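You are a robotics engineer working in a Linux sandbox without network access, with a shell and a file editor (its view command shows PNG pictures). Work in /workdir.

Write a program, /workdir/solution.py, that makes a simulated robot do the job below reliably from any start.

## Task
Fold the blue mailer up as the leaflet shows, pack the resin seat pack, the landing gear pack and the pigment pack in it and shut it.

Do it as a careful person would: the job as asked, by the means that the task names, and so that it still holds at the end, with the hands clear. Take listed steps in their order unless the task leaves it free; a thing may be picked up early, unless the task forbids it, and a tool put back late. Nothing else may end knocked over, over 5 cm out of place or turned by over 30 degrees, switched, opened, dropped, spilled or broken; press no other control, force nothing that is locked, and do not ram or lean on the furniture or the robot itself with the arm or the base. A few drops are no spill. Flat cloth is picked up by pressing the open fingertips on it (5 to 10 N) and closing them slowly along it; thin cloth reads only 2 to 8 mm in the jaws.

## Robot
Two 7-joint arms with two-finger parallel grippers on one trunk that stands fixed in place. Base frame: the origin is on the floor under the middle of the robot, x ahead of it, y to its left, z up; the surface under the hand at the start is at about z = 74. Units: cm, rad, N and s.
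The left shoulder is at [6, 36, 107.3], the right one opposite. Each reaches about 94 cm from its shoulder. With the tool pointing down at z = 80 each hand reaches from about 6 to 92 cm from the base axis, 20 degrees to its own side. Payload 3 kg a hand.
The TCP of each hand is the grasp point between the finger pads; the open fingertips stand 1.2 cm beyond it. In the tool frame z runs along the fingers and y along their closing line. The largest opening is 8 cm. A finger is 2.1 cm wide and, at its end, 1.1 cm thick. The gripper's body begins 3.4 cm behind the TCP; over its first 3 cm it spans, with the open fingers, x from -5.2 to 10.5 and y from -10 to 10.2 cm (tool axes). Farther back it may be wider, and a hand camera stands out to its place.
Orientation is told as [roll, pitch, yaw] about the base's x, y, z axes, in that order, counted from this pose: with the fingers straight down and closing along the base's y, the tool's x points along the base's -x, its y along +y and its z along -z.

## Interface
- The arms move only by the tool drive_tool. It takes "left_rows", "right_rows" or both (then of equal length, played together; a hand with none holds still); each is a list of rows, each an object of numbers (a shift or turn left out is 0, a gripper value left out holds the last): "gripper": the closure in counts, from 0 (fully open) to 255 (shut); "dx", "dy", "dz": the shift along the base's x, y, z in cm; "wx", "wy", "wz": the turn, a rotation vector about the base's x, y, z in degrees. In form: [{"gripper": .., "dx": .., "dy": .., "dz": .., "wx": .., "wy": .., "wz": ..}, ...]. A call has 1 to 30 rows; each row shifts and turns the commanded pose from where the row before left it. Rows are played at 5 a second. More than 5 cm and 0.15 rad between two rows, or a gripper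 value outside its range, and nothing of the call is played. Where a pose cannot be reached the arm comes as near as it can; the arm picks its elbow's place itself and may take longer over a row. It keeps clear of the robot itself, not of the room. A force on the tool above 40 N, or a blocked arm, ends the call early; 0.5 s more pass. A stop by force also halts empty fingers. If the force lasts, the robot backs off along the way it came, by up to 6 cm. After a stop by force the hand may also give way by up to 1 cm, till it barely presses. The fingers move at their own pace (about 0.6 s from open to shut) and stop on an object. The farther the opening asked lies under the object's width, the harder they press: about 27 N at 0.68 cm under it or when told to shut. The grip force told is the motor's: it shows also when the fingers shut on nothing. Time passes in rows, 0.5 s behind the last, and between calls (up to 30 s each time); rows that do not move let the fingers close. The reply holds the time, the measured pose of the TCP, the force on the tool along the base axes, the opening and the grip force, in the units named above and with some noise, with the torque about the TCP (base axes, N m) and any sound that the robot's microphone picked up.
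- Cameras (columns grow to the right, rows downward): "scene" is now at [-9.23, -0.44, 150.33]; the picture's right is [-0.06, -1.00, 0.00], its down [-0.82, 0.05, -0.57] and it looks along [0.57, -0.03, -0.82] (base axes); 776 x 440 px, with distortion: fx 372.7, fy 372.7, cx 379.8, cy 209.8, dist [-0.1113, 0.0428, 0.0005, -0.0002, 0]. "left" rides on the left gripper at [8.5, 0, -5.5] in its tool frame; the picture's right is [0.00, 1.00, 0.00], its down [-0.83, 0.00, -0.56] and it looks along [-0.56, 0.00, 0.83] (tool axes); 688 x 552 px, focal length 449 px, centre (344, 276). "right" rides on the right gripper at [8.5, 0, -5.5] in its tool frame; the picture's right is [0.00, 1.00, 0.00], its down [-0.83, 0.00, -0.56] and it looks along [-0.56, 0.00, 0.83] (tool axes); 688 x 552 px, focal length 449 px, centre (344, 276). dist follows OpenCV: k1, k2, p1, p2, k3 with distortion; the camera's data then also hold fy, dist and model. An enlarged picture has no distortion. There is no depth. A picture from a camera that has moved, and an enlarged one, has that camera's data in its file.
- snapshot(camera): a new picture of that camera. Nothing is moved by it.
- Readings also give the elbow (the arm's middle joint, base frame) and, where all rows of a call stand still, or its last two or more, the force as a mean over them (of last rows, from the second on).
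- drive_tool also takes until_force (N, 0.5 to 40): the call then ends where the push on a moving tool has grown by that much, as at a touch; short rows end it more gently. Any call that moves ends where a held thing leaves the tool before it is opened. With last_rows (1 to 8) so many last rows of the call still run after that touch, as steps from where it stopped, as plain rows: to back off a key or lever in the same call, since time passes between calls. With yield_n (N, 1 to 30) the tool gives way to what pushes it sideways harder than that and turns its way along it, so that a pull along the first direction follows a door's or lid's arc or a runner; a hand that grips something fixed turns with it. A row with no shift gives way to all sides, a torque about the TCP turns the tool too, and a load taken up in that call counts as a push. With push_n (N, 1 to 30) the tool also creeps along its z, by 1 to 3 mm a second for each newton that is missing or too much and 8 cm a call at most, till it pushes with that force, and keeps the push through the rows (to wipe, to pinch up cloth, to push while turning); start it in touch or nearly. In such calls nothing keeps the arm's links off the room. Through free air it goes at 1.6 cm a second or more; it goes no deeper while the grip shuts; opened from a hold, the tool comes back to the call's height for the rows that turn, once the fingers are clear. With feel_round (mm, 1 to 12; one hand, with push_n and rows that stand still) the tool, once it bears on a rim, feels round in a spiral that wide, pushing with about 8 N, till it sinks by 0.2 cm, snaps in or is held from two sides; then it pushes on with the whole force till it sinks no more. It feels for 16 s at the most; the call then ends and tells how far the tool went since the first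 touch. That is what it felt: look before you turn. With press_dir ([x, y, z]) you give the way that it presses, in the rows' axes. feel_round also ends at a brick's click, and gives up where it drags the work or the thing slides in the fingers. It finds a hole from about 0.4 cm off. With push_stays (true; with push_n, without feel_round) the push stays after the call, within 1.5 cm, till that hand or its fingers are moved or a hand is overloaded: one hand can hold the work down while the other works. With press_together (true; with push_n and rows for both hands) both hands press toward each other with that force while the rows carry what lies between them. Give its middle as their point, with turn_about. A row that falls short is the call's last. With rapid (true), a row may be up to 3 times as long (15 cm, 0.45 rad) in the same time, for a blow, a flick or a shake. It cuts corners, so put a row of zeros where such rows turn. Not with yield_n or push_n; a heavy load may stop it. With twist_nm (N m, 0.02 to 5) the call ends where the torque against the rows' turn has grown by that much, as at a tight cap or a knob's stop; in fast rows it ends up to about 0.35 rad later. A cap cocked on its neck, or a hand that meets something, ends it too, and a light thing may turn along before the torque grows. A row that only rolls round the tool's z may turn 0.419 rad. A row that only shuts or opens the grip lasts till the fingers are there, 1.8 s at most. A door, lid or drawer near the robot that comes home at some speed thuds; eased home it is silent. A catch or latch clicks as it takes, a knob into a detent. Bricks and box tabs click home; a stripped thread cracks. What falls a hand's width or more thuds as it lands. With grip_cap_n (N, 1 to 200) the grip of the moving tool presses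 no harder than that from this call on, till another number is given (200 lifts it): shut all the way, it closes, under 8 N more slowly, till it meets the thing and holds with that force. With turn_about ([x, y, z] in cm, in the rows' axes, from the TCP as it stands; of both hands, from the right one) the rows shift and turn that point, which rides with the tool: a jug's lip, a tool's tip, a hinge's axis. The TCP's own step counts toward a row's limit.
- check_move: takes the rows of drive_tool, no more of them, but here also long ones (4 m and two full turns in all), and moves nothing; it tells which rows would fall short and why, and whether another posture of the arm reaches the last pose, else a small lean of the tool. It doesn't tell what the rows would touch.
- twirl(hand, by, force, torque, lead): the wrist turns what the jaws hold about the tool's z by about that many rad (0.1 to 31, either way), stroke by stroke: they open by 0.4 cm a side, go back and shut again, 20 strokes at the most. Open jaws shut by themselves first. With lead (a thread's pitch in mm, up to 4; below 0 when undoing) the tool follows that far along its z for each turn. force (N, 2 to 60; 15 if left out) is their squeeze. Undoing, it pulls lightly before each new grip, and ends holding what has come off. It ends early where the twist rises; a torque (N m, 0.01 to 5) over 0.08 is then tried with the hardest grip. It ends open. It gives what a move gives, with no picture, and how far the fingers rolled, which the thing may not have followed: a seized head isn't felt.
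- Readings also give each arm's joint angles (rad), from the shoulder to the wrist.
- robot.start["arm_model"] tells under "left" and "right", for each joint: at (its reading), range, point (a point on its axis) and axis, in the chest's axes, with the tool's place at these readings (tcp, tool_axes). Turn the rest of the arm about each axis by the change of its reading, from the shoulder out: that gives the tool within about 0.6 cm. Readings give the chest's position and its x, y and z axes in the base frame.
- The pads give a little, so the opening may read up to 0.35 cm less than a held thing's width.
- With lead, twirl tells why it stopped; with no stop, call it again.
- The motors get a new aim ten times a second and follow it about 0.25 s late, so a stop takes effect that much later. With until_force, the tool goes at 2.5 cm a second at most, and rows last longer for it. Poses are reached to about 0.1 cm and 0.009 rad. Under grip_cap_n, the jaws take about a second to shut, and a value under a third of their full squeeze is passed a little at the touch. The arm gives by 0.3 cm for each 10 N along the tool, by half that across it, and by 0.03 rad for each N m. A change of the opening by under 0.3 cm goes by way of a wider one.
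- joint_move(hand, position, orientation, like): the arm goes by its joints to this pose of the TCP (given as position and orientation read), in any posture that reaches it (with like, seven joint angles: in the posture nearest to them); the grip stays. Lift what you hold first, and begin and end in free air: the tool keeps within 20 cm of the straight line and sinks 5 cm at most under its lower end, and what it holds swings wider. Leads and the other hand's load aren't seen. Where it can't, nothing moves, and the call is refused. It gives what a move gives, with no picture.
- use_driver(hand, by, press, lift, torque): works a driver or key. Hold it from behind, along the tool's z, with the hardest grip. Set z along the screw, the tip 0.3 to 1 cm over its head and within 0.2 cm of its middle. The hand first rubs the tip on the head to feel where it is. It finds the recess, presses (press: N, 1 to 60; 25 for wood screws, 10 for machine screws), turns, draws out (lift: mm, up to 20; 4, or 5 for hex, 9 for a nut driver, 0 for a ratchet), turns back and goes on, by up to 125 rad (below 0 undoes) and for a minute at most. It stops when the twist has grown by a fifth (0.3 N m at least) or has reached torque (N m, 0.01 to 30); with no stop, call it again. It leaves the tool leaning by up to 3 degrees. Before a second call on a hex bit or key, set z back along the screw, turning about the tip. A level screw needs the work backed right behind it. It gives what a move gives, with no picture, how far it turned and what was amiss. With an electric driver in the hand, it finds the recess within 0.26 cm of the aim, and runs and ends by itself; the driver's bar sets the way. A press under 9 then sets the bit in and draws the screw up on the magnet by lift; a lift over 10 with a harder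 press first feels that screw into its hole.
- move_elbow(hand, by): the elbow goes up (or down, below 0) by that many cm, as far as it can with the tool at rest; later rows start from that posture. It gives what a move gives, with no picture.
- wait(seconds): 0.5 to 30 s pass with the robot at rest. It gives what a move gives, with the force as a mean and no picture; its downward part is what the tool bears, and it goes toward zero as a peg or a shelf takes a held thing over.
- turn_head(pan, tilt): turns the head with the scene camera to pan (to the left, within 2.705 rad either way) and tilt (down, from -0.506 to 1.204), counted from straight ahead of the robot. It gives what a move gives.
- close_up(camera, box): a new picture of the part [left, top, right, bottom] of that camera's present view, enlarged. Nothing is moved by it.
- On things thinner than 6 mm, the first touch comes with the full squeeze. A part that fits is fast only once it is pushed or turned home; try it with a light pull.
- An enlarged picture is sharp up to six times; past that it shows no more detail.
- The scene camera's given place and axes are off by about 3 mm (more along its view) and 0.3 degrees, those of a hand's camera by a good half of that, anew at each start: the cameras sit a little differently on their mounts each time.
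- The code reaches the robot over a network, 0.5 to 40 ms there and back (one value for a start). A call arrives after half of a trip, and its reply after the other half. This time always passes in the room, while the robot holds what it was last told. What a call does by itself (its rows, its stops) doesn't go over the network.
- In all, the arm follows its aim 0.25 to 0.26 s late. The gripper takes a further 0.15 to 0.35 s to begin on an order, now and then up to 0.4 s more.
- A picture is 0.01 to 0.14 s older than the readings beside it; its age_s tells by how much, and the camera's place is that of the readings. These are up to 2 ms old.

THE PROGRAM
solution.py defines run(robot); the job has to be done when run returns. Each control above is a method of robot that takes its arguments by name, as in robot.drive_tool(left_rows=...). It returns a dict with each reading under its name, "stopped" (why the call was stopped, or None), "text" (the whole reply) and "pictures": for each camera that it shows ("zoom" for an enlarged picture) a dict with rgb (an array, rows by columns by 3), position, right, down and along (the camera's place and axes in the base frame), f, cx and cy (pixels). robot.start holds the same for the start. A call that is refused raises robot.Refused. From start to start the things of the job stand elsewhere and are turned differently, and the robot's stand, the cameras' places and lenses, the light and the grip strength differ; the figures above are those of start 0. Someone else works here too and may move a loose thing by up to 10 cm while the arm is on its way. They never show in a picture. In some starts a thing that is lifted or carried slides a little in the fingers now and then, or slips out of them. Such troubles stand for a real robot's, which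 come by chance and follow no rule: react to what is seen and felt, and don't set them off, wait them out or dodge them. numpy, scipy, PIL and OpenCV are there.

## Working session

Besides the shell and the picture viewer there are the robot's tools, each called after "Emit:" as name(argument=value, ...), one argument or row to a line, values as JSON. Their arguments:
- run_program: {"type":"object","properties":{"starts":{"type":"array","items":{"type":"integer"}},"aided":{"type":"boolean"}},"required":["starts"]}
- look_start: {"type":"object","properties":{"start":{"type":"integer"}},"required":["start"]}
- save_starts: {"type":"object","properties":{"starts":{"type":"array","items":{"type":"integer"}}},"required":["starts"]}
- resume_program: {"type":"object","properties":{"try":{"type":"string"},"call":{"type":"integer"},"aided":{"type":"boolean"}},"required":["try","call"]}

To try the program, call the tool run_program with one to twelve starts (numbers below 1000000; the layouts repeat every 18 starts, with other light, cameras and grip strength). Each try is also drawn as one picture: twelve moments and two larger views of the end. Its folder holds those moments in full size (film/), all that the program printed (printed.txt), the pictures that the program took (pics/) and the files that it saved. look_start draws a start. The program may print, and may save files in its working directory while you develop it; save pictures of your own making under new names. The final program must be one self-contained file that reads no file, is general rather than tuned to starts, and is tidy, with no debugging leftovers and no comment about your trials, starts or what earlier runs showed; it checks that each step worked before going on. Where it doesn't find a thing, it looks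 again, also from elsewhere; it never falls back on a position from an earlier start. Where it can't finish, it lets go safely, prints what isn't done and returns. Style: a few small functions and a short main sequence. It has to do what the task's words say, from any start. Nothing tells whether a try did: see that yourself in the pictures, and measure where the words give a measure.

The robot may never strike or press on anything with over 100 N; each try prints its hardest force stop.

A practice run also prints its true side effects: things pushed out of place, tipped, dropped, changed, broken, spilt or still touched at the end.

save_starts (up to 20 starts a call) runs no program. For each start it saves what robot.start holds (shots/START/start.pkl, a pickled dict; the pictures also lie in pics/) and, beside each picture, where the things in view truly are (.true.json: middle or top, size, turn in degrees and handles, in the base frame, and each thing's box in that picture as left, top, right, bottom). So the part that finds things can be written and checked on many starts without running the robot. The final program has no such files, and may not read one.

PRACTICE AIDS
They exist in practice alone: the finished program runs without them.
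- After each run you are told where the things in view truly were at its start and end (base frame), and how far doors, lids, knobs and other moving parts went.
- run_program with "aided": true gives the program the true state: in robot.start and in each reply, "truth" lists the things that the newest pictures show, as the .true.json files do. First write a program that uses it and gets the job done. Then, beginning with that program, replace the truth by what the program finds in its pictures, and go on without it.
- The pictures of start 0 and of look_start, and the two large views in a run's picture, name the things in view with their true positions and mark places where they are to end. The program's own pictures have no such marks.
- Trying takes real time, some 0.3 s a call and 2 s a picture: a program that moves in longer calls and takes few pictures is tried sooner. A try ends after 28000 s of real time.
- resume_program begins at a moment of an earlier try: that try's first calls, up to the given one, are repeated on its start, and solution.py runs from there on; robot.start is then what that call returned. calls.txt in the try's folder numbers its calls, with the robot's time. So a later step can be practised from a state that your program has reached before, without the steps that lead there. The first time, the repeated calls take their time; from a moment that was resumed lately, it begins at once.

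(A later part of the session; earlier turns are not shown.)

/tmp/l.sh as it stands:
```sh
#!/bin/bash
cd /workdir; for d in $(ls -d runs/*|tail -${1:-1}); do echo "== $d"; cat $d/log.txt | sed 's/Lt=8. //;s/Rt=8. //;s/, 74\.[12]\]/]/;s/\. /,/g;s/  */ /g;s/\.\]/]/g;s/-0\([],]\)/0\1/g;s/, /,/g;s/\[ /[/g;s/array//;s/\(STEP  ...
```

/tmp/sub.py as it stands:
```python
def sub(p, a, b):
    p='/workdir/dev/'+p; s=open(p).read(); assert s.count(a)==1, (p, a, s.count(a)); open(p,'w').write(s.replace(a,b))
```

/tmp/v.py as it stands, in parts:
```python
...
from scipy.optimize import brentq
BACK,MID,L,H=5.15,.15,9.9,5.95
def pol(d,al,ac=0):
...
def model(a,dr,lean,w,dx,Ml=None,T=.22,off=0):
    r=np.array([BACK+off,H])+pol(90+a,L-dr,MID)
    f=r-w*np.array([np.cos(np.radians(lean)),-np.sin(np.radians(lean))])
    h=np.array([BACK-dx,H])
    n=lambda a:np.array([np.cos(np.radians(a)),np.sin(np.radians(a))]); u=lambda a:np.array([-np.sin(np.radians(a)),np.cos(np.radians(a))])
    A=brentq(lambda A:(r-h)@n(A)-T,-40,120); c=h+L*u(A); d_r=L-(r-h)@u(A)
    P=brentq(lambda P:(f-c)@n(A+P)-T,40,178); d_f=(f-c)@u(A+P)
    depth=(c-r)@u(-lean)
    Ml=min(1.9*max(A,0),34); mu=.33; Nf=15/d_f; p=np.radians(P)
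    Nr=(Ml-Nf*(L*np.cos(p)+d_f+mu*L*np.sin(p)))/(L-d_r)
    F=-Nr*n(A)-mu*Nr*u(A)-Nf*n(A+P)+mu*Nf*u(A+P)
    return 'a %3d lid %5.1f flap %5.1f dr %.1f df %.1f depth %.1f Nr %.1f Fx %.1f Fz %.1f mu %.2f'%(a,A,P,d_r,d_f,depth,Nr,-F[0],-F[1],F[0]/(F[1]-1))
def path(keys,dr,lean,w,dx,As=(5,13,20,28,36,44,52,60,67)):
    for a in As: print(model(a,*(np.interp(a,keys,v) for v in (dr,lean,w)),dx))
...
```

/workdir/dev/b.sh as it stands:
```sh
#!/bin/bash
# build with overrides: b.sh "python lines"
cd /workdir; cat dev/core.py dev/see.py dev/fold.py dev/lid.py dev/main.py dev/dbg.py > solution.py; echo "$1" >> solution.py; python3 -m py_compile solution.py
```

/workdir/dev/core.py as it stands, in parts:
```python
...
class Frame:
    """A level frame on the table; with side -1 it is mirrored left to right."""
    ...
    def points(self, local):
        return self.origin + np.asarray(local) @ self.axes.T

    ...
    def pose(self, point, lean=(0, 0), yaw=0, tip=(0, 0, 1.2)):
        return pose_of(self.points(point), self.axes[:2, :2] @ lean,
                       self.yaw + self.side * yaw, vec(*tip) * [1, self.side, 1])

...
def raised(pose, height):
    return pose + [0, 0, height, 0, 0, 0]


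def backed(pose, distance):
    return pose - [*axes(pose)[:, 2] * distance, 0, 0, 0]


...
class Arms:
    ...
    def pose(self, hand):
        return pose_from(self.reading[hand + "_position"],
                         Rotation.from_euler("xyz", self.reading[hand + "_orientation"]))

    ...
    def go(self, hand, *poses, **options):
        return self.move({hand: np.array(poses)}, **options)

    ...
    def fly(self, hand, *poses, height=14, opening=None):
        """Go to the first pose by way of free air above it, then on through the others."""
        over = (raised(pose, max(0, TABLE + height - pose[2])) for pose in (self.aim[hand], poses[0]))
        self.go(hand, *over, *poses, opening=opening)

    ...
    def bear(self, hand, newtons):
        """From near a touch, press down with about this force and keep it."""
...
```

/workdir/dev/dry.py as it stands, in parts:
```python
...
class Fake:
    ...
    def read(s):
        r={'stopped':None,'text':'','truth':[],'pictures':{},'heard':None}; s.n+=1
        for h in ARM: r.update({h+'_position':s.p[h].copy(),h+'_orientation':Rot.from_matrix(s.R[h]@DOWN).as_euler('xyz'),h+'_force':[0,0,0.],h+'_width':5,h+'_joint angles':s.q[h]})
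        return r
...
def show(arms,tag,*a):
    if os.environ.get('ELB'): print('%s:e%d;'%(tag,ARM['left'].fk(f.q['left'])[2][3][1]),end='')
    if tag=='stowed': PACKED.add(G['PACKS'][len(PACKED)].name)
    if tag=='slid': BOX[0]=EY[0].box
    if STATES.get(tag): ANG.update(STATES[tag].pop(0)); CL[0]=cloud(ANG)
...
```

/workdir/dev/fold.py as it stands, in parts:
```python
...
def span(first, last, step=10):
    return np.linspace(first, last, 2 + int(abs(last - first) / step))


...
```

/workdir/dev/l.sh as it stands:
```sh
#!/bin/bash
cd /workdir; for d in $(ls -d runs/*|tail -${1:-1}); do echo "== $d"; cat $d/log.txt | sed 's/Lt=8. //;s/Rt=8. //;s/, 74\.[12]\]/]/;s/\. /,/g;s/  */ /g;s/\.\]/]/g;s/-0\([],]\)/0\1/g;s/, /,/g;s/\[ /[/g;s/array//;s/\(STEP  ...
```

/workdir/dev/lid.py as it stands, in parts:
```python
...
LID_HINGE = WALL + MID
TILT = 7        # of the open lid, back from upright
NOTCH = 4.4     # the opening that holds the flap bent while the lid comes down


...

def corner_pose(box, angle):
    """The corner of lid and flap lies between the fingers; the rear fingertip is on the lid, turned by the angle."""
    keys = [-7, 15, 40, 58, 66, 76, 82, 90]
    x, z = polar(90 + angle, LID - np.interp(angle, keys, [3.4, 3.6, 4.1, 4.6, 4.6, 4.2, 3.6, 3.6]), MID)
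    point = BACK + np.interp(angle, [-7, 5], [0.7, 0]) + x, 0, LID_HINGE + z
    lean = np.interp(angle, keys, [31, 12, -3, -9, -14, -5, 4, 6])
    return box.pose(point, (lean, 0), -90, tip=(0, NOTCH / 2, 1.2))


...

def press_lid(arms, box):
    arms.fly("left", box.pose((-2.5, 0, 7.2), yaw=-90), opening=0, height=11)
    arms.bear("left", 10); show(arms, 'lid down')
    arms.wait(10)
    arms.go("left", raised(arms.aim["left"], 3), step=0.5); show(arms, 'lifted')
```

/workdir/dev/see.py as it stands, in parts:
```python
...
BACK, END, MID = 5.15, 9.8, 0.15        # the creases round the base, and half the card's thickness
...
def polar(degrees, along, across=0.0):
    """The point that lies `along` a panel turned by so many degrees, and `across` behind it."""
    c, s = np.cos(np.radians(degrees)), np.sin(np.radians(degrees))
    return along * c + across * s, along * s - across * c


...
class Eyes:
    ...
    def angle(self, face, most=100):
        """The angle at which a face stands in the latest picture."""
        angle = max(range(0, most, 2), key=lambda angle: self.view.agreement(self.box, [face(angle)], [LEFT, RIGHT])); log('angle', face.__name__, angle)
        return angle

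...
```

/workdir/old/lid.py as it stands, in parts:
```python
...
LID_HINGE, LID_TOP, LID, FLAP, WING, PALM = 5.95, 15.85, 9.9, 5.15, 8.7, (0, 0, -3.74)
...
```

```bash
cd /workdir; cat /tmp/sub.py; python3 - <<'EOF'
import re
s=open('/workdir/dev/lid.py').read()
a=s.index('def corner_pose'); b=s.index('def press_lid')
new='''def notch(angle):
    """The opening that holds the flap bent. While the lid is steep a narrow one keeps the mailer from sliding."""
    return np.interp(angle, [-7, 5, 25, 40, 58], NOTCH)


def corner_pose(box, angle):
    """The corner of lid and flap lies between the fingers; the rear fingertip is on the lid, turned by the angle."""
    keys = [-7, 5, 15, 40, 58, 66, 76, 82, 90]
    x, z = polar(90 + angle, LID - np.interp(angle, keys, REACH), MID)
    point = BACK + np.interp(angle, [-7, 5], [0.7, 0]) + x, 0, LID_HINGE + z
    lean = np.interp(angle, keys, LEAN)
    return box.pose(point, (lean, 0), -90, tip=(0, notch(angle) / 2, 1.2))


def over_corner(arms, box):
    arms.fly("left", raised(backed(corner_pose(box, -TILT), 4), 2.2), opening=notch(-TILT), height=24); show(arms, 'over corner')


def tuck_lid(arms, box):
    """Bring the lid down by its corner, steering the flap in behind the front wall."""
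    arms.go("left", corner_pose(box, -TILT), step=0.5, grip_cap_n=8); show(arms, 'entered', 'right')
    for first, last in zip(STOPS, STOPS[1:]):
        angles = span(first, last, 4)
        arms.go("left", *(corner_pose(box, angle) for angle in angles[1:]), step=SPEED, opening=notch(angles)); show(arms, 'lid %d' % last, 'right')
    arms.bear("left", 10); show(arms, 'lid pressed')
    arms.go("left", raised(arms.aim["left"], 4), step=0.5); show(arms, 'lifted')


'''
s=s[:a]+new+s[b:]
s=s.replace("NOTCH = 4.4     # the opening that holds the flap bent while the lid comes down\n","NOTCH = [4.4, 3.3, 3.3, 3.6, 4.4]\nREACH = [3.4, 2.6, 2.7, 3.4, 4.6, 4.6, 4.2, 3.6, 3.6]\nLEAN = [31, 23, 16, -2, -9, -14, -5, 4, 6]\nSTOPS = [-7, 5, 13, 20, 28, 36, 44, 52, 60, 67, 75, 83, 87]\nSPEED = 0.5\n")
open('/workdir/dev/lid.py','w').write(s)
EOF
cat > /tmp/t122.sh <<'EOF'
cd /workdir; dev/b.sh "HALT[0]=True; QUIET[0]=True; FIRST,LAST,STATE=12,99,[[0.463, 0.158, 0.057, -0.266, -0.008, 0.184], [48.26,29.72,-7.88], 39.4, [162, 85, 597, 333]]; $1"
EOF
chmod +x /tmp/t122.sh; /tmp/t122.sh "pass"
```

```text
def sub(p, a, b):
    p='/workdir/dev/'+p; s=open(p).read(); assert s.count(a)==1, (p, a, s.count(a)); open(p,'w').write(s.replace(a,b))
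```

Emit:
resume_program(
  try="111_start122",
  call=344,
  aided=true,
)

```text
start 122: the program ran to its end; ended at 849 s after 61 calls; force stops 0; side effects: none; picture: runs/115_start122/film.png
truly, at the start (base frame, cm): blue mailer middle [55.0, 15.7, 74.1], turned -54.0 degrees; resin seat pack middle [53.3, -33.9, 75.2], turned 155.0 degrees; blue mailer inside top [55.3, 16.0, 74.3], turned -54.0 degrees; landing gear pack middle [56.0, -27.2, 75.2], turned 158.0 degrees; pigment pack middle [58.7, -20.6, 75.2], turned 161.0 degrees; spares tray middle [56.0, -27.2, 74.4], turned 158.0 degrees; blue mailer back wall middle [61.5, 20.4, 74.1], turned to -0.0 degrees (shut 90.0, open 0.0); blue mailer left back ear middle [54.5, 29.9, 74.1], turned to 0.0 degrees (shut 90.0, open 0.0); blue mailer left outer wall middle [47.5, 26.1, 74.1], turned to -0.0 degrees (shut 90.0, open 0.0); blue mailer left wall top middle [45.6, 28.7, 74.1], turned to -0.0 degrees (shut 90.0, open 0.0); blue mailer left lid wing middle [61.6, 33.8, 74.1], turned to 0.0 degrees (shut 90.0, open 0.0); blue mailer front wall middle [48.4, 11.1, 74.1], turned to 0.0 degrees (shut 90.0, open 0.0); blue mailer lid middle [67.9, 25.0, 74.1], turned to -0.0 degrees (shut 90.0, open 0.0); blue mailer left front ear middle [41.7, 20.7, 74.1], turned to -0.0 degrees (shut 90.0, open 0.0); blue mailer left inner wall middle [43.8, 31.3, 74.1], turned to -0.0 degrees (shut 90.0, open 0.0); blue mailer right back ear middle [68.2, 10.8, 74.1], turned to 0.0 degrees (shut 90.0, open 0.0)
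truly, at the end (base frame, cm): blue mailer middle [47.8, 30.0, 74.1], turned -98.0 degrees; blue mailer left wall top middle [49.1, 39.4, 80.0], turned to 82.8 degrees (shut 90.0, open 0.0); blue mailer left outer wall middle [49.1, 39.7, 77.1], turned to 89.6 degrees (shut 90.0, open 0.0); blue mailer left inner wall middle [49.0, 39.0, 77.2], turned to 96.4 degrees (shut 90.0, open 0.0); spares tray middle [56.0, -27.2, 74.4], turned 158.0 degrees; blue mailer lid middle [47.8, 30.0, 79.7], turned to 91.4 degrees (shut 90.0, open 0.0); blue mailer front wall middle [42.7, 30.7, 77.0], turned to 89.1 degrees (shut 90.0, open 0.0); blue mailer tuck flap middle [43.0, 30.6, 76.9], turned to 88.2 degrees (shut 90.0, open 0.0); blue mailer back wall middle [52.9, 29.3, 77.1], turned to 91.3 degrees (shut 90.0, open 0.0); blue mailer right wall top middle [46.6, 20.5, 80.0], turned to 80.2 degrees (shut 90.0, open 0.0); blue mailer right lid wing middle [46.8, 21.5, 77.6], turned to 93.2 degrees (shut 90.0, open 0.0); blue mailer right inner wall middle [46.6, 20.9, 77.2], turned to 99.0 degrees (shut 90.0, open 0.0); blue mailer right outer wall middle [46.5, 20.2, 77.1], turned to 89.6 degrees (shut 90.0, open 0.0)
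truly, parts that move: blue mailer back wall turns from 90 (shut) to 0 (open) degrees: -0 at the start, -0 to 91.3 on the way, 91.3 at the end; blue mailer left back ear turns from 90 (shut) to 0 (open) degrees: 0 at the start, 0 to 89.5 on the way, 89.5 at the end; blue mailer left outer wall turns from 90 (shut) to 0 (open) degrees: -0 at the start, -0 to 89.6 on the way, 89.6 at the end; blue mailer left wall top turns from 90 (shut) to 0 (open) degrees: -0 at the start, -0 to 82.9 on the way, 82.8 at the end; blue mailer left lid wing turns from 90 (shut) to 0 (open) degrees: 0 at the start, 0 to 92.5 on the way, 92.4 at the end; blue mailer front wall turns from 90 (shut) to 0 (open) degrees: 0 at the start, 0 to 89.9 on the way, 89.1 at the end; blue mailer lid turns from 90 (shut) to 0 (open) degrees: -0 at the start, -1.3 to 91.4 on the way, 91.4 at the end; blue mailer left front ear turns from 90 (shut) to 0 (open) degrees: -0 at the start, -0 to -0 on the way, -0 at the end
The mailer is folded, packed and shut.
```

```bash
/tmp/l.sh 1 | grep -v '^left_\|^right_\|^chest\|^head' | sed 's/Lw=9. //;s/Rw=9. //;s/[LR]i=9. //g'
```

```text
== runs/115_start122
0 STEP shut the lid 
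1 find 0 [48.19 29.82 -7.66] 0.89 ('err',([0.09,-0.08,-0.66]))
1 card? (6,-5,14) [-2.16 -2.14]
3 over corner | B=83 flap=66 | [48.1,29.9] -97.0 0 w 4.39 5.04 e53
4 in place? [-0.17 0.49 0.12] 0.8857142857142857
6 entered | B=83 F=90 flap=115 lid=3 | [48.1,29.9] -97.0 0 FL [-1,0,3] w 4.45 5.04 e55
8 lid 5 | B=88 F=90 flap=115 lid=6 | [48.0,29.9] -98.0 0 FL [1,-2,1] w 3.39 5.04 e56
10 lid 13 | B=91 F=90 flap=116 lid=8 | [48.0,29.9] -98.0 0 FL [0,0,4] w 3.35 5.04 e57
12 lid 20 | B=91 F=90 flap=118 lid=14 | [48.0,29.9] -98.0 0 FL [0,0,6] w 3.36 5.04 e59
14 lid 28 | B=91 F=90 flap=120 lid=22 | [48.0,29.9] -98.0 0 FL [0,0,5] w 3.41 5.04 e59
16 lid 36 | B=91 F=90 flap=121 lid=30 | [47.9,29.9] -98.0 0 FL [1,1,6] w 3.62 5.04 e60
18 lid 44 | B=91 F=90 flap=122 lid=37 | [47.9,29.9] -98.0 0 FL [1,0,5] w 3.88 5.04 e60
20 lid 52 | B=91 F=90 flap=124 lid=45 | [47.9,29.9] -98.0 0 FL [-1,1,6] w 4.19 5.04 e61
22 lid 60 | B=91 F=90 flap=124 lid=54 | [48.0,29.9] -98.0 0 FL [0,0,6] w 4.44 5.04 e61
24 lid 67 | B=91 F=90 flap=122 lid=61 | [48.0,29.9] -98.0 0 FL [1,1,5] w 4.47 5.04 e61
26 lid 75 | B=91 F=90 flap=111 lid=70 | [47.9,29.9] -98.0 0 FL [1,-2,4] w 4.75 5.04 e61
28 lid 83 | B=91 F=90 flap=101 lid=76 | [47.7,30.0] -98.0 0 FL [2,2,10] w 4.74 5.04 e60
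29 stopped in row 2 (left hand): the held thing left the tool; the commanded pose is now the [0.2 0.3 0.5] [0.4 0.4 -0.3]
32 lid 87 | B=91 F=89 flap=94 lid=85 | [47.8,30.0] -98.0 0 w 4.31 5.04 e60
39 lid pressed | B=91 F=89 flap=88 lid=91 | [47.8,30.0] -98.0 0 FL [-3,2,8] w 4.26 5.04 e60
41 lifted | B=91 F=89 flap=88 lid=91 | [47.8,30.0] -98.0 0 w 4.32 5.04 e60
51 lid down | B=91 F=89 flap=88 lid=91 | [47.8,30.0] -98.0 0 FL [-2,0,9] w 0.00 5.04 e60
54 lifted | B=91 F=89 flap=88 lid=91 | [47.8,30.0] -98.0 0 w 0.00 5.04 e60
57 find 0 [47.82 29.93 -7.73] 0.89 ('err',([0.02,-0.07,0.27]))
59 shut? [0.83 0.9 -2.69]
```

```bash
cd /workdir; cat >> dev/dbg.py <<'EOF'
OFFSET = [0, 0]
_corner = corner_pose
def corner_pose(box, angle):
    return raised(_corner(Frame(*box.points((OFFSET[0], 0, 0))[:2], box.yaw), angle), OFFSET[1])
EOF
cat > /tmp/k.sh <<'EOF'
/tmp/l.sh ${1:-1} | grep -v '^left_\|^right_\|^chest\|^head' | sed 's/Lw=9. //;s/Rw=9. //;s/[LR]i=9. //g;s/B=91 F=90 //;s/ e[56].$//'
EOF
chmod +x /tmp/k.sh; /tmp/t122.sh "STOPS=[-7,28,52,67,75,87]; SPEED=0.7; OFFSET=[0.6,0]"
```

```text
(no output)
```

Emit:
resume_program(
  try="111_start122",
  call=344,
  aided=true,
)

```text
start 122: the program ran to its end; ended at 838 s after 45 calls; force stops 0; side effects: none; picture: runs/116_start122/film.png
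truly, at the start (base frame, cm): blue mailer middle [55.0, 15.7, 74.1], turned -54.0 degrees; resin seat pack middle [53.3, -33.9, 75.2], turned 155.0 degrees; blue mailer inside top [55.3, 16.0, 74.3], turned -54.0 degrees; landing gear pack middle [56.0, -27.2, 75.2], turned 158.0 degrees; pigment pack middle [58.7, -20.6, 75.2], turned 161.0 degrees; spares tray middle [56.0, -27.2, 74.4], turned 158.0 degrees; blue mailer back wall middle [61.5, 20.4, 74.1], turned to -0.0 degrees (shut 90.0, open 0.0); blue mailer left back ear middle [54.5, 29.9, 74.1], turned to 0.0 degrees (shut 90.0, open 0.0); blue mailer left outer wall middle [47.5, 26.1, 74.1], turned to -0.0 degrees (shut 90.0, open 0.0); blue mailer left wall top middle [45.6, 28.7, 74.1], turned to -0.0 degrees (shut 90.0, open 0.0); blue mailer left lid wing middle [61.6, 33.8, 74.1], turned to 0.0 degrees (shut 90.0, open 0.0); blue mailer front wall middle [48.4, 11.1, 74.1], turned to 0.0 degrees (shut 90.0, open 0.0); blue mailer lid middle [67.9, 25.0, 74.1], turned to -0.0 degrees (shut 90.0, open 0.0); blue mailer left front ear middle [41.7, 20.7, 74.1], turned to -0.0 degrees (shut 90.0, open 0.0); blue mailer left inner wall middle [43.8, 31.3, 74.1], turned to -0.0 degrees (shut 90.0, open 0.0); blue mailer right back ear middle [68.2, 10.8, 74.1], turned to 0.0 degrees (shut 90.0, open 0.0)
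truly, at the end (base frame, cm): blue mailer middle [47.9, 30.0, 74.1], turned -98.0 degrees; blue mailer left wall top middle [49.3, 39.4, 80.0], turned to 82.9 degrees (shut 90.0, open 0.0); blue mailer left outer wall middle [49.4, 39.8, 77.1], turned to 89.6 degrees (shut 90.0, open 0.0); blue mailer left inner wall middle [49.2, 39.1, 77.2], turned to 96.4 degrees (shut 90.0, open 0.0); spares tray middle [56.0, -27.2, 74.4], turned 158.0 degrees; blue mailer lid middle [47.9, 30.0, 79.8], turned to 90.6 degrees (shut 90.0, open 0.0); blue mailer tuck flap middle [43.1, 30.7, 77.0], turned to 89.0 degrees (shut 90.0, open 0.0); blue mailer front wall middle [42.8, 30.8, 77.0], turned to 89.0 degrees (shut 90.0, open 0.0); blue mailer back wall middle [52.9, 29.3, 77.1], turned to 91.3 degrees (shut 90.0, open 0.0); blue mailer right wall top middle [46.5, 20.6, 80.0], turned to 80.2 degrees (shut 90.0, open 0.0); blue mailer right lid wing middle [46.7, 21.5, 77.7], turned to 93.2 degrees (shut 90.0, open 0.0); blue mailer right inner wall middle [46.6, 21.0, 77.2], turned to 98.9 degrees (shut 90.0, open 0.0); blue mailer right outer wall middle [46.5, 20.3, 77.1], turned to 89.6 degrees (shut 90.0, open 0.0)
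truly, parts that move: blue mailer back wall turns from 90 (shut) to 0 (open) degrees: -0 at the start, -0 to 91.3 on the way, 91.3 at the end; blue mailer left back ear turns from 90 (shut) to 0 (open) degrees: 0 at the start, 0 to 89.5 on the way, 89.5 at the end; blue mailer left outer wall turns from 90 (shut) to 0 (open) degrees: -0 at the start, -0 to 89.6 on the way, 89.6 at the end; blue mailer left wall top turns from 90 (shut) to 0 (open) degrees: -0 at the start, -0 to 82.9 on the way, 82.9 at the end; blue mailer left lid wing turns from 90 (shut) to 0 (open) degrees: 0 at the start, 0 to 92.5 on the way, 92.4 at the end; blue mailer front wall turns from 90 (shut) to 0 (open) degrees: 0 at the start, 0 to 89.9 on the way, 89 at the end; blue mailer lid turns from 90 (shut) to 0 (open) degrees: -0 at the start, -1.3 to 91.4 on the way, 90.6 at the end; blue mailer left front ear turns from 90 (shut) to 0 (open) degrees: -0 at the start, -0 to -0 on the way, -0 at the end
The mailer is folded, packed and shut.
```

```bash
/tmp/k.sh; /tmp/t122.sh "STOPS=[-7,28,52,67,75,87]; SPEED=0.7; OFFSET=[-0.6,0]"
```

```text
== runs/116_start122
0 STEP shut the lid 
1 find 0 [48.19 29.82 -7.66] 0.89 ('err',([0.09,-0.08,-0.66]))
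1 card? (6,-5,14) [-2.16 -2.14]
3 over corner | B=83 flap=66 | [48.1,29.9] -97.0 0 w 4.39 5.04
4 in place? [-0.21 0.05 -0.04] 0.9405940594059405
6 entered | B=83 F=90 flap=117 lid=2 | [48.1,29.9] -97.0 0 FL [-1,-1,3] w 4.45 5.04
8 lid 28 | flap=125 lid=18 | [48.0,29.9] -97.0 0 FL [1,-1,5] w 3.39 5.04
10 lid 52 | flap=126 lid=39 | [47.9,29.9] -98.0 0 FL [2,1,5] w 4.64 5.04
11 stopped in row 3 (left hand): the held thing left the tool; the commanded pose is now the [-0.3 -1.6 5.3] [-1.1 0.5 -0.5]
14 lid 67 | flap=133 lid=54 | [47.5,30.0] -98.0 0 FL [2,-2,7] w 4.55 5.04
16 lid 75 | flap=128 lid=59 | [47.4,30.0] -98.0 0 FL [0,0,16] w 4.81 5.04
18 lid 87 | flap=100 lid=77 | [47.5,30.0] -98.0 1 FL [-4,1,19] w 5.85 5.04
22 lid pressed | flap=101 lid=76 | [47.5,30.0] -98.0 0 FL [-1,0,10] w 5.83 5.04
23 stopped in row 4 (left hand): the held thing left the tool; the commanded pose is now the [-0.5 -2.1 5.2] [-1,-0.3 0.3]
26 lifted | flap=105 lid=65 | [47.6,30.1] -98.0 0 w 4.56 5.04
35 lid down | B=91 F=89 flap=88 lid=91 | [47.9,30.0] -98.0 0 FL [-2,2,9] w 0.00 5.04
38 lifted | B=91 F=89 flap=89 lid=91 | [47.9,30.0] -98.0 0 w 0.00 5.04
41 find 0 [47.91 29.97 -9.05] 0.88 ('err',([0.01,-0.03,-1.05]))
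43 shut? [0.82 0.85 -2.7 ]
```

Emit:
resume_program(
  try="111_start122",
  call=344,
  aided=true,
)

```text
start 122: the program ran to its end; ended at 794 s after 21 calls; force stops 1, the hardest at 40 N; side effects: mailer lid is still touched; mailer flap is still touched; picture: runs/117_start122/film.png
truly, at the start (base frame, cm): blue mailer middle [55.0, 15.7, 74.1], turned -54.0 degrees; resin seat pack middle [53.3, -33.9, 75.2], turned 155.0 degrees; blue mailer inside top [55.3, 16.0, 74.3], turned -54.0 degrees; landing gear pack middle [56.0, -27.2, 75.2], turned 158.0 degrees; pigment pack middle [58.7, -20.6, 75.2], turned 161.0 degrees; spares tray middle [56.0, -27.2, 74.4], turned 158.0 degrees; blue mailer back wall middle [61.5, 20.4, 74.1], turned to -0.0 degrees (shut 90.0, open 0.0); blue mailer left back ear middle [54.5, 29.9, 74.1], turned to 0.0 degrees (shut 90.0, open 0.0); blue mailer left outer wall middle [47.5, 26.1, 74.1], turned to -0.0 degrees (shut 90.0, open 0.0); blue mailer left wall top middle [45.6, 28.7, 74.1], turned to -0.0 degrees (shut 90.0, open 0.0); blue mailer left lid wing middle [61.6, 33.8, 74.1], turned to 0.0 degrees (shut 90.0, open 0.0); blue mailer front wall middle [48.4, 11.1, 74.1], turned to 0.0 degrees (shut 90.0, open 0.0); blue mailer lid middle [67.9, 25.0, 74.1], turned to -0.0 degrees (shut 90.0, open 0.0); blue mailer left front ear middle [41.7, 20.7, 74.1], turned to -0.0 degrees (shut 90.0, open 0.0); blue mailer left inner wall middle [43.8, 31.3, 74.1], turned to -0.0 degrees (shut 90.0, open 0.0); blue mailer right back ear middle [68.2, 10.8, 74.1], turned to 0.0 degrees (shut 90.0, open 0.0)
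truly, at the end (base frame, cm): blue mailer middle [47.9, 29.6, 74.1], turned -98.0 degrees; resin seat pack middle [49.0, 34.6, 75.1], turned 172.0 degrees; blue mailer inside top [48.3, 29.6, 74.3], turned -98.0 degrees; landing gear pack middle [47.7, 24.4, 75.1], turned 172.0 degrees; pigment pack middle [48.5, 29.4, 75.1], turned 170.0 degrees; blue mailer tuck flap middle [43.2, 30.3, 82.3], turned to 95.4 degrees (shut 90.0, open 0.0); blue mailer lid middle [48.6, 29.6, 82.3], turned to 60.4 degrees (shut 90.0, open 0.0); blue mailer front wall middle [42.4, 30.4, 77.0], turned to 81.9 degrees (shut 90.0, open 0.0); blue mailer right lid wing middle [46.4, 21.2, 80.5], turned to 93.2 degrees (shut 90.0, open 0.0); blue mailer left lid wing middle [48.7, 38.2, 80.5], turned to 92.5 degrees (shut 90.0, open 0.0); blue mailer back wall middle [53.0, 28.9, 77.1], turned to 91.3 degrees (shut 90.0, open 0.0); blue mailer right wall top middle [46.6, 20.2, 80.0], turned to 80.1 degrees (shut 90.0, open 0.0); blue mailer left wall top middle [49.2, 39.1, 80.0], turned to 82.8 degrees (shut 90.0, open 0.0); blue mailer left inner wall middle [49.2, 38.7, 77.2], turned to 96.5 degrees (shut 90.0, open 0.0); blue mailer right outer wall middle [46.6, 19.9, 77.1], turned to 89.6 degrees (shut 90.0, open 0.0); blue mailer left outer wall middle [49.3, 39.4, 77.1], turned to 89.6 degrees (shut 90.0, open 0.0)
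truly, parts that move: blue mailer back wall turns from 90 (shut) to 0 (open) degrees: -0 at the start, -0 to 91.3 on the way, 91.3 at the end; blue mailer left back ear turns from 90 (shut) to 0 (open) degrees: 0 at the start, 0 to 89.5 on the way, 89.5 at the end; blue mailer left outer wall turns from 90 (shut) to 0 (open) degrees: -0 at the start, -0 to 89.6 on the way, 89.6 at the end; blue mailer left wall top turns from 90 (shut) to 0 (open) degrees: -0 at the start, -0 to 82.9 on the way, 82.8 at the end; blue mailer left lid wing turns from 90 (shut) to 0 (open) degrees: 0 at the start, 0 to 92.5 on the way, 92.5 at the end; blue mailer front wall turns from 90 (shut) to 0 (open) degrees: 0 at the start, 0 to 89.9 on the way, 81.9 at the end; blue mailer lid turns from 90 (shut) to 0 (open) degrees: -0 at the start, -1.3 to 60.4 on the way, 60.4 at the end; blue mailer left front ear turns from 90 (shut) to 0 (open) degrees: -0 at the start, -0 to -0 on the way, -0 at the end
Trouble: a move was stopped: stopped in row 3 (left hand): the force on the tool passed its limit at 40 N (the readings are from after the stop); the commanded pose is now the measured one
```

```bash
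/tmp/k.sh
```

```text
== runs/117_start122
0 STEP shut the lid 
1 find 0 [48.19 29.82 -7.66] 0.89 ('err',([0.09,-0.08,-0.66]))
1 card? (6,-5,14) [-2.16 -2.14]
3 over corner | B=83 flap=66 | [48.1,29.9] -97.0 0 w 4.39 5.04
4 in place? [-0.13 1.15 0.37] 0.536144578313253
7 find 0 [48.18 29.82 -7.78] 0.88 ('err',([0.08,-0.08,-0.78]))
9 over corner | B=83 flap=66 | [48.1,29.9] -97.0 0 w 4.39 5.04
11 entered | B=83 F=90 flap=112 lid=5 | [48.1,29.9] -97.0 0 FL [0,1,4] w 4.44 5.04
13 lid 28 | flap=114 lid=26 | [47.7,29.8] -97.0 0 FL [0,0,5] w 3.43 5.04
15 lid 52 | flap=113 lid=51 | [47.8,29.8] -97.0 0 FL [1,1,5] w 4.28 5.04
17 lid 67 | B=91 F=89 flap=103 lid=59 | [48.1,29.7] -98.0 0 FL [5,2,21] w 4.87 5.04
19 lid 75 | B=91 F=82 flap=94 lid=60 | [48.1,29.7] -98.0 0 FL [11,1,32] w 5.01 5.04
20 stopped in row 3 (left hand): the force on the tool passed its limit at 40 N (the readings [1.2 -0.2 3.4] [0.1 -0.2 0.1]
20 TROUBLE a move was stopped: stopped in row 3 (left hand): the force on the tool passed its limit at 40 N (the readings are from after the stop); the commanded pose is 
21 trouble | B=91 F=82 flap=95 lid=60 | [47.9,29.6] -98.0 0 FL [1,0,3] w 4.72 5.04
```

```bash
cd /workdir
python3 - <<'EOF'
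exec(open('/tmp/sub.py').read())
sub('lid.py', "REACH = [3.4, 2.6, 2.7, 3.4, 4.6, 4.6, 4.2, 3.6, 3.6]\nLEAN = [31, 23, 16, -2, -9, -14, -5, 4, 6]", "REACH = [3.4, 2.6, 2.7, 3.5, 4.75, 4.8, 4.2, 3.6, 3.6]\nLEAN = [31, 23, 16, -3, -13, -17, -5, 4, 6]")
sub('lid.py', '''    arms.fly("left", box.pose((-2.5, 0, 7.2), yaw=-90), opening=0, height=11)
''', '''    arms.fly("left", box.pose((-2.5, 0, 14), yaw=-90), opening=0, height=20)
    arms.go("left", box.pose((-2.5, 0, 7.2), yaw=-90), step=0.5, until_force=15)
''')
EOF
/tmp/t122.sh "STOPS=[-7,44,52,60,67,75,87]; SPEED=0.3; OFFSET=[-0.6,0]"
```

```text
(no output)
```

Emit:
resume_program(
  try="111_start122",
  call=344,
  aided=true,
)

```text
start 122: the program ran to its end; ended at 861 s after 56 calls; force stops 0; side effects: none; picture: runs/118_start122/film.png
truly, at the start (base frame, cm): blue mailer middle [55.0, 15.7, 74.1], turned -54.0 degrees; resin seat pack middle [53.3, -33.9, 75.2], turned 155.0 degrees; blue mailer inside top [55.3, 16.0, 74.3], turned -54.0 degrees; landing gear pack middle [56.0, -27.2, 75.2], turned 158.0 degrees; pigment pack middle [58.7, -20.6, 75.2], turned 161.0 degrees; spares tray middle [56.0, -27.2, 74.4], turned 158.0 degrees; blue mailer back wall middle [61.5, 20.4, 74.1], turned to -0.0 degrees (shut 90.0, open 0.0); blue mailer left back ear middle [54.5, 29.9, 74.1], turned to 0.0 degrees (shut 90.0, open 0.0); blue mailer left outer wall middle [47.5, 26.1, 74.1], turned to -0.0 degrees (shut 90.0, open 0.0); blue mailer left wall top middle [45.6, 28.7, 74.1], turned to -0.0 degrees (shut 90.0, open 0.0); blue mailer left lid wing middle [61.6, 33.8, 74.1], turned to 0.0 degrees (shut 90.0, open 0.0); blue mailer front wall middle [48.4, 11.1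, 74.1], turned to 0.0 degrees (shut 90.0, open 0.0); blue mailer lid middle [67.9, 25.0, 74.1], turned to -0.0 degrees (shut 90.0, open 0.0); blue mailer left front ear middle [41.7, 20.7, 74.1], turned to -0.0 degrees (shut 90.0, open 0.0); blue mailer left inner wall middle [43.8, 31.3, 74.1], turned to -0.0 degrees (shut 90.0, open 0.0); blue mailer right back ear middle [68.2, 10.8, 74.1], turned to 0.0 degrees (shut 90.0, open 0.0)
truly, at the end (base frame, cm): blue mailer middle [47.0, 30.0, 74.1], turned -98.0 degrees; blue mailer left wall top middle [48.3, 39.4, 80.0], turned to 82.9 degrees (shut 90.0, open 0.0); blue mailer left outer wall middle [48.3, 39.7, 77.1], turned to 89.6 degrees (shut 90.0, open 0.0); blue mailer left inner wall middle [48.2, 39.0, 77.2], turned to 96.4 degrees (shut 90.0, open 0.0); spares tray middle [56.0, -27.2, 74.4], turned 158.0 degrees; blue mailer lid middle [47.0, 30.0, 79.7], turned to 91.3 degrees (shut 90.0, open 0.0); blue mailer front wall middle [41.8, 30.7, 77.0], turned to 89.0 degrees (shut 90.0, open 0.0); blue mailer back wall middle [52.0, 29.3, 77.1], turned to 91.3 degrees (shut 90.0, open 0.0); blue mailer tuck flap middle [42.1, 30.6, 76.9], turned to 88.2 degrees (shut 90.0, open 0.0); blue mailer right wall top middle [45.7, 20.5, 80.0], turned to 80.2 degrees (shut 90.0, open 0.0); blue mailer right lid wing middle [45.9, 21.5, 77.6], turned to 93.2 degrees (shut 90.0, open 0.0); blue mailer right inner wall middle [45.7, 20.9, 77.2], turned to 98.9 degrees (shut 90.0, open 0.0); blue mailer right outer wall middle [45.6, 20.2, 77.1], turned to 89.6 degrees (shut 90.0, open 0.0)
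truly, parts that move: blue mailer back wall turns from 90 (shut) to 0 (open) degrees: -0 at the start, -0 to 91.3 on the way, 91.3 at the end; blue mailer left back ear turns from 90 (shut) to 0 (open) degrees: 0 at the start, 0 to 89.5 on the way, 89.5 at the end; blue mailer left outer wall turns from 90 (shut) to 0 (open) degrees: -0 at the start, -0 to 89.6 on the way, 89.6 at the end; blue mailer left wall top turns from 90 (shut) to 0 (open) degrees: -0 at the start, -0 to 82.9 on the way, 82.9 at the end; blue mailer left lid wing turns from 90 (shut) to 0 (open) degrees: 0 at the start, 0 to 92.5 on the way, 92.4 at the end; blue mailer front wall turns from 90 (shut) to 0 (open) degrees: 0 at the start, 0 to 89.9 on the way, 89 at the end; blue mailer lid turns from 90 (shut) to 0 (open) degrees: -0 at the start, -1.3 to 91.4 on the way, 91.3 at the end; blue mailer left front ear turns from 90 (shut) to 0 (open) degrees: -0 at the start, -0 to -0 on the way, -0 at the end
The mailer is folded, packed and shut.
```

```bash
/tmp/k.sh; /tmp/t122.sh "STOPS=[-7,44,52,60,67,75,87]; SPEED=0.3; OFFSET=[0.6,0]"
```

```text
== runs/118_start122
0 STEP shut the lid 
1 find 0 [48.19 29.82 -7.66] 0.89 ('err',([0.09,-0.08,-0.66]))
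1 card? (6,-5,14) [-2.16 -2.14]
3 over corner | B=83 flap=66 | [48.1,29.9] -97.0 0 w 4.39 5.04
4 in place? [-0.11 1.1 0.18] 0.5056818181818182
7 find 0 [48.18 29.81 -7.76] 0.91 ('err',([0.08,-0.09,-0.76]))
9 over corner | B=83 flap=66 | [48.1,29.9] -97.0 0 w 4.39 5.04
11 entered | B=83 F=90 flap=113 lid=4 | [48.1,29.8] -97.0 0 FL [0,1,4] w 4.45 5.04
14 lid 44 | flap=124 lid=38 | [47.2,30.0] -98.0 0 FL [2,1,6] w 3.91 5.04
16 lid 52 | flap=126 lid=46 | [47.3,30.0] -98.0 0 FL [0,0,5] w 4.21 5.04
18 lid 60 | flap=125 lid=55 | [47.4,30.0] -98.0 0 FL [1,1,6] w 4.50 5.04
20 lid 67 | flap=124 lid=62 | [47.4,30.0] -98.0 0 FL [0,1,7] w 4.50 5.04
22 lid 75 | flap=116 lid=69 | [47.1,30.0] -98.0 0 FL [0,1,9] w 4.59 5.04
23 stopped in row 10 (left hand): the held thing left the tool; the commanded pose is now the [0.2 -0.7 0.5] [-0.2 -0.7 -0.4]
26 lid 87 | B=91 F=89 flap=94 lid=85 | [47.0,30.0] -98.0 0 w 4.48 5.04
32 lid pressed | B=91 F=89 flap=88 lid=91 | [47.0,30.0] -98.0 0 FL [-2,1,9] w 4.42 5.04
34 lifted | B=91 F=89 flap=88 lid=91 | [47.0,30.0] -98.0 0 w 4.47 5.04
46 lid down | B=91 F=89 flap=88 lid=91 | [47.0,30.0] -98.0 0 FL [0,2,9] w 0.00 5.04
49 lifted | B=91 F=89 flap=88 lid=91 | [47.0,30.0] -98.0 0 w 0.00 5.04
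52 find 0 [47,29.92 -8.64] 0.88 ('err',([0,,-0.08,-0.64]))
54 shut? [0.81 0.78 -2.71]
```

Emit:
resume_program(
  try="111_start122",
  call=344,
  aided=true,
)

```text
start 122: the program ran to its end; ended at 848 s after 49 calls; force stops 0; side effects: none; picture: runs/119_start122/film.png
truly, at the start (base frame, cm): blue mailer middle [55.0, 15.7, 74.1], turned -54.0 degrees; resin seat pack middle [53.3, -33.9, 75.2], turned 155.0 degrees; blue mailer inside top [55.3, 16.0, 74.3], turned -54.0 degrees; landing gear pack middle [56.0, -27.2, 75.2], turned 158.0 degrees; pigment pack middle [58.7, -20.6, 75.2], turned 161.0 degrees; spares tray middle [56.0, -27.2, 74.4], turned 158.0 degrees; blue mailer back wall middle [61.5, 20.4, 74.1], turned to -0.0 degrees (shut 90.0, open 0.0); blue mailer left back ear middle [54.5, 29.9, 74.1], turned to 0.0 degrees (shut 90.0, open 0.0); blue mailer left outer wall middle [47.5, 26.1, 74.1], turned to -0.0 degrees (shut 90.0, open 0.0); blue mailer left wall top middle [45.6, 28.7, 74.1], turned to -0.0 degrees (shut 90.0, open 0.0); blue mailer left lid wing middle [61.6, 33.8, 74.1], turned to 0.0 degrees (shut 90.0, open 0.0); blue mailer front wall middle [48.4, 11.1, 74.1], turned to 0.0 degrees (shut 90.0, open 0.0); blue mailer lid middle [67.9, 25.0, 74.1], turned to -0.0 degrees (shut 90.0, open 0.0); blue mailer left front ear middle [41.7, 20.7, 74.1], turned to -0.0 degrees (shut 90.0, open 0.0); blue mailer left inner wall middle [43.8, 31.3, 74.1], turned to -0.0 degrees (shut 90.0, open 0.0); blue mailer right back ear middle [68.2, 10.8, 74.1], turned to 0.0 degrees (shut 90.0, open 0.0)
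truly, at the end (base frame, cm): blue mailer middle [48.3, 30.0, 74.1], turned -98.0 degrees; blue mailer left wall top middle [49.7, 39.4, 80.0], turned to 82.9 degrees (shut 90.0, open 0.0); blue mailer left outer wall middle [49.7, 39.7, 77.1], turned to 89.6 degrees (shut 90.0, open 0.0); blue mailer left inner wall middle [49.6, 39.0, 77.2], turned to 96.4 degrees (shut 90.0, open 0.0); spares tray middle [56.0, -27.2, 74.4], turned 158.0 degrees; blue mailer lid middle [48.3, 30.0, 79.9], turned to 89.1 degrees (shut 90.0, open 0.0); blue mailer tuck flap middle [43.5, 30.7, 77.3], turned to 90.5 degrees (shut 90.0, open 0.0); blue mailer front wall middle [43.2, 30.7, 77.0], turned to 89.0 degrees (shut 90.0, open 0.0); blue mailer back wall middle [53.3, 29.3, 77.1], turned to 91.3 degrees (shut 90.0, open 0.0); blue mailer right wall top middle [47.0, 20.6, 80.0], turned to 80.2 degrees (shut 90.0, open 0.0); blue mailer right lid wing middle [47.1, 21.5, 77.8], turned to 93.2 degrees (shut 90.0, open 0.0); blue mailer right inner wall middle [47.0, 20.9, 77.2], turned to 99.0 degrees (shut 90.0, open 0.0); blue mailer right outer wall middle [46.9, 20.2, 77.1], turned to 89.6 degrees (shut 90.0, open 0.0)
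truly, parts that move: blue mailer back wall turns from 90 (shut) to 0 (open) degrees: -0 at the start, -0 to 91.3 on the way, 91.3 at the end; blue mailer left back ear turns from 90 (shut) to 0 (open) degrees: 0 at the start, 0 to 89.5 on the way, 89.5 at the end; blue mailer left outer wall turns from 90 (shut) to 0 (open) degrees: -0 at the start, -0 to 89.6 on the way, 89.6 at the end; blue mailer left wall top turns from 90 (shut) to 0 (open) degrees: -0 at the start, -0 to 82.9 on the way, 82.9 at the end; blue mailer left lid wing turns from 90 (shut) to 0 (open) degrees: 0 at the start, 0 to 92.5 on the way, 92.4 at the end; blue mailer front wall turns from 90 (shut) to 0 (open) degrees: 0 at the start, 0 to 89.9 on the way, 89 at the end; blue mailer lid turns from 90 (shut) to 0 (open) degrees: -0 at the start, -1.3 to 91.4 on the way, 89.1 at the end; blue mailer left front ear turns from 90 (shut) to 0 (open) degrees: -0 at the start, -0 to -0 on the way, -0 at the end
The mailer is folded, packed and shut.
```

```bash
/tmp/k.sh
```

```text
== runs/119_start122
0 STEP shut the lid 
1 find 0 [48.19 29.82 -7.66] 0.89 ('err',([0.09,-0.08,-0.66]))
1 card? (6,-5,14) [-2.16 -2.14]
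3 over corner | B=83 flap=66 | [48.1,29.9] -97.0 0 w 4.39 5.04
4 in place? [-0.18 0.38 0.19] 1.0
6 entered | B=83 F=90 flap=119 lid=3 | [48.1,29.9] -97.0 0 FL [0,0,4] w 4.47 5.04
7 stopped in row 14 (left hand): the held thing left the tool; the commanded pose is now the [-0.8 -0.4 2.9] [-0.3 -0.6 -1.3]
10 lid 44 | flap=137 lid=22 | [46.9,30.1] -97.0 0 FL [2,1,6] w 3.88 5.04
12 lid 52 | flap=132 lid=34 | [47.4,30.1] -97.0 0 FL [-3,-1,13] w 4.46 5.04
14 lid 60 | flap=133 lid=49 | [48.0,30.0] -98.0 0 FL [0,0,6] w 4.43 5.04
16 lid 67 | flap=132 lid=57 | [48.0,30.0] -98.0 0 FL [0,2,7] w 4.43 5.04
18 lid 75 | flap=125 lid=62 | [47.7,30.0] -98.0 0 FL [0,1,14] w 4.72 5.04
20 lid 87 | flap=99 lid=79 | [47.7,30.0] -98.0 0 FL [-3,3,15] w 5.46 5.04
24 lid pressed | flap=99 lid=79 | [47.7,30.0] -98.0 0 FL [-1,-2,10] w 5.45 5.04
25 stopped in row 4 (left hand): the held thing left the tool; the commanded pose is now the [-0.1 0.3 1.4] [-0.8 0.2 0.4]
28 lifted | flap=103 lid=71 | [48.1,30.0] -98.0 0 w 4.35 5.04
39 lid down | B=91 F=89 flap=88 lid=91 | [48.3,30.0] -98.0 0 FL [-2,1,8] w 0.00 5.04
42 lifted | B=91 F=89 flap=90 lid=89 | [48.3,30.0] -98.0 0 w 0.00 5.04
45 find 0 [48.31 29.93 -8.9 ] 0.90 ('err',([0.01,-0.07,-0.9 ]))
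47 shut? [0.84 0.81 -2.72]
```

```bash
cd /workdir; sed -i 's/h=np.array(\[BACK-dx,H\])/h=np.array([BACK-dx,H-DZ[0]])/; s/^BACK,MID,L,H=/DZ=[0]\nBACK,MID,L,H=/' /tmp/v.py; cat > /tmp/v2.py <<'EOF'
import sys; sys.path.insert(0,'/tmp')
from v import *
D=[(20,2.84,12.4,3.36),(28,3.06,6.6,3.41),(36,3.29,.9,3.62),(52,4.2,-6.7,4.19),(60,4.6,-10.25,4.44)]
DZ[0]=.2
for d in D: print(model(*d,.6))
print('want 14/118 22/120 30/121 45/124 54/124')
for dx in (0,.6,1.2):
    print('new',dx); path([3,20,40],[2.3,2.8,3.3],[23,13,-3],[3.45]*3,dx,(3,10,20,28,34,40))
    path([44,58,66,76],[4.3,4.75,4.8,4.2],[-5,-13,-17,-5],[4.45]*4,dx,(44,52,60,67))
EOF
python3 /tmp/v2.py
```

```text
a  20 lid  15.4 flap 118.6 dr 2.8 df 3.0 depth 2.4 Nr 3.3 Fx 0.6 Fz 6.7 mu 0.08
a  28 lid  23.3 flap 121.6 dr 3.1 df 3.1 depth 2.6 Nr 4.5 Fx 0.5 Fz 7.3 mu 0.06
a  36 lid  31.3 flap 121.9 dr 3.4 df 3.2 depth 2.8 Nr 4.7 Fx -0.2 Fz 7.3 mu -0.03
a  52 lid  47.1 flap 124.8 dr 4.5 df 3.5 depth 3.3 Nr 5.9 Fx -1.5 Fz 7.7 mu -0.17
a  60 lid  55.3 flap 125.9 dr 5.0 df 3.4 depth 3.4 Nr 6.7 Fx -2.4 Fz 8.1 mu -0.26
want 14/118 22/120 30/121 45/124 54/124
new 0
a   3 lid   3.4 flap 105.5 dr 2.1 df 2.9 depth 1.8 Nr -1.4 Fx -1.5 Fz 4.9 mu -0.25
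a  10 lid  10.3 flap 107.1 dr 2.3 df 2.9 depth 1.9 Nr 0.4 Fx -0.5 Fz 5.7 mu -0.07
a  20 lid  20.0 flap 109.9 dr 2.6 df 2.8 depth 2.1 Nr 2.8 Fx 0.2 Fz 7.2 mu 0.03
a  28 lid  27.8 flap 112.9 dr 2.8 df 2.8 depth 2.2 Nr 3.3 Fx -0.6 Fz 7.4 mu -0.08
a  34 lid  33.7 flap 115.3 dr 3.0 df 2.8 depth 2.3 Nr 3.8 Fx -1.3 Fz 7.4 mu -0.15
a  40 lid  39.5 flap 117.7 dr 3.1 df 2.8 depth 2.4 Nr 4.2 Fx -2.0 Fz 7.5 mu -0.23
a  44 lid  43.3 flap 116.6 dr 4.2 df 3.5 depth 3.1 Nr 4.4 Fx -1.3 Fz 6.9 mu -0.16
a  52 lid  51.1 flap 119.1 dr 4.4 df 3.4 depth 3.2 Nr 5.0 Fx -2.2 Fz 7.1 mu -0.27
a  60 lid  58.9 flap 121.2 dr 4.7 df 3.3 depth 3.1 Nr 5.6 Fx -3.2 Fz 7.3 mu -0.39
a  67 lid  65.8 flap 119.6 dr 4.7 df 2.9 depth 2.8 Nr 5.6 Fx -4.7 Fz 7.1 mu -0.57
new 0.6
a   3 lid  -1.0 flap 109.2 dr 2.1 df 3.1 depth 1.9 Nr -1.8 Fx -1.8 Fz 4.6 mu -0.33
a  10 lid   5.8 flap 111.9 dr 2.4 df 3.1 depth 2.1 Nr -0.1 Fx -0.9 Fz 5.1 mu -0.16
a  20 lid  15.5 flap 116.1 dr 2.8 df 3.0 depth 2.3 Nr 3.0 Fx 0.6 Fz 6.6 mu 0.08
a  28 lid  23.3 flap 120.0 dr 3.1 df 3.1 depth 2.5 Nr 4.3 Fx 0.4 Fz 7.2 mu 0.05
a  34 lid  29.3 flap 122.7 dr 3.3 df 3.1 depth 2.7 Nr 4.8 Fx -0.1 Fz 7.4 mu -0.02
a  40 lid  35.4 flap 125.4 dr 3.5 df 3.2 depth 2.8 Nr 5.3 Fx -0.7 Fz 7.5 mu -0.08
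a  44 lid  38.6 flap 123.7 dr 4.5 df 4.0 depth 3.6 Nr 5.5 Fx -0.0 Fz 7.1 mu -0.00
a  52 lid  46.8 flap 126.4 dr 4.9 df 4.0 depth 3.7 Nr 6.2 Fx -0.8 Fz 7.6 mu -0.10
a  60 lid  55.1 flap 128.6 dr 5.1 df 3.8 depth 3.7 Nr 7.0 Fx -1.9 Fz 8.1 mu -0.21
a  67 lid  62.8 flap 128.1 dr 5.2 df 3.4 depth 3.4 Nr 7.3 Fx -3.4 Fz 8.2 mu -0.37
new 1.2
a   3 lid  -5.4 flap 112.0 dr 2.0 df 3.2 depth 1.9 Nr -1.5 Fx -1.4 Fz 4.5 mu -0.25
a  10 lid   1.2 flap 115.7 dr 2.4 df 3.2 depth 2.2 Nr -0.9 Fx -1.6 Fz 4.5 mu -0.29
a  20 lid  10.7 flap 121.0 dr 2.9 df 3.3 depth 2.6 Nr 2.3 Fx 0.2 Fz 5.6 mu 0.03
a  28 lid  18.6 flap 125.4 dr 3.3 df 3.4 depth 2.9 Nr 4.9 Fx 1.4 Fz 6.9 mu 0.18
a  34 lid  24.6 flap 128.5 dr 3.5 df 3.5 depth 3.1 Nr 5.4 Fx 1.0 Fz 7.1 mu 0.12
a  40 lid  30.7 flap 131.3 dr 3.8 df 3.6 depth 3.3 Nr 5.9 Fx 0.5 Fz 7.3 mu 0.06
a  44 lid  33.3 flap 129.4 dr 4.9 df 4.6 depth 4.2 Nr 6.2 Fx 1.3 Fz 7.1 mu 0.16
a  52 lid  41.7 flap 132.0 dr 5.3 df 4.6 depth 4.3 Nr 7.1 Fx 0.6 Fz 7.9 mu 0.07
a  60 lid  50.5 flap 134.2 dr 5.6 df 4.5 depth 4.4 Nr 8.0 Fx -0.4 Fz 8.7 mu -0.04
a  67 lid  59.0 flap 134.4 dr 5.7 df 4.0 depth 4.0 Nr 8.6 Fx -1.9 Fz 9.2 mu -0.19
```

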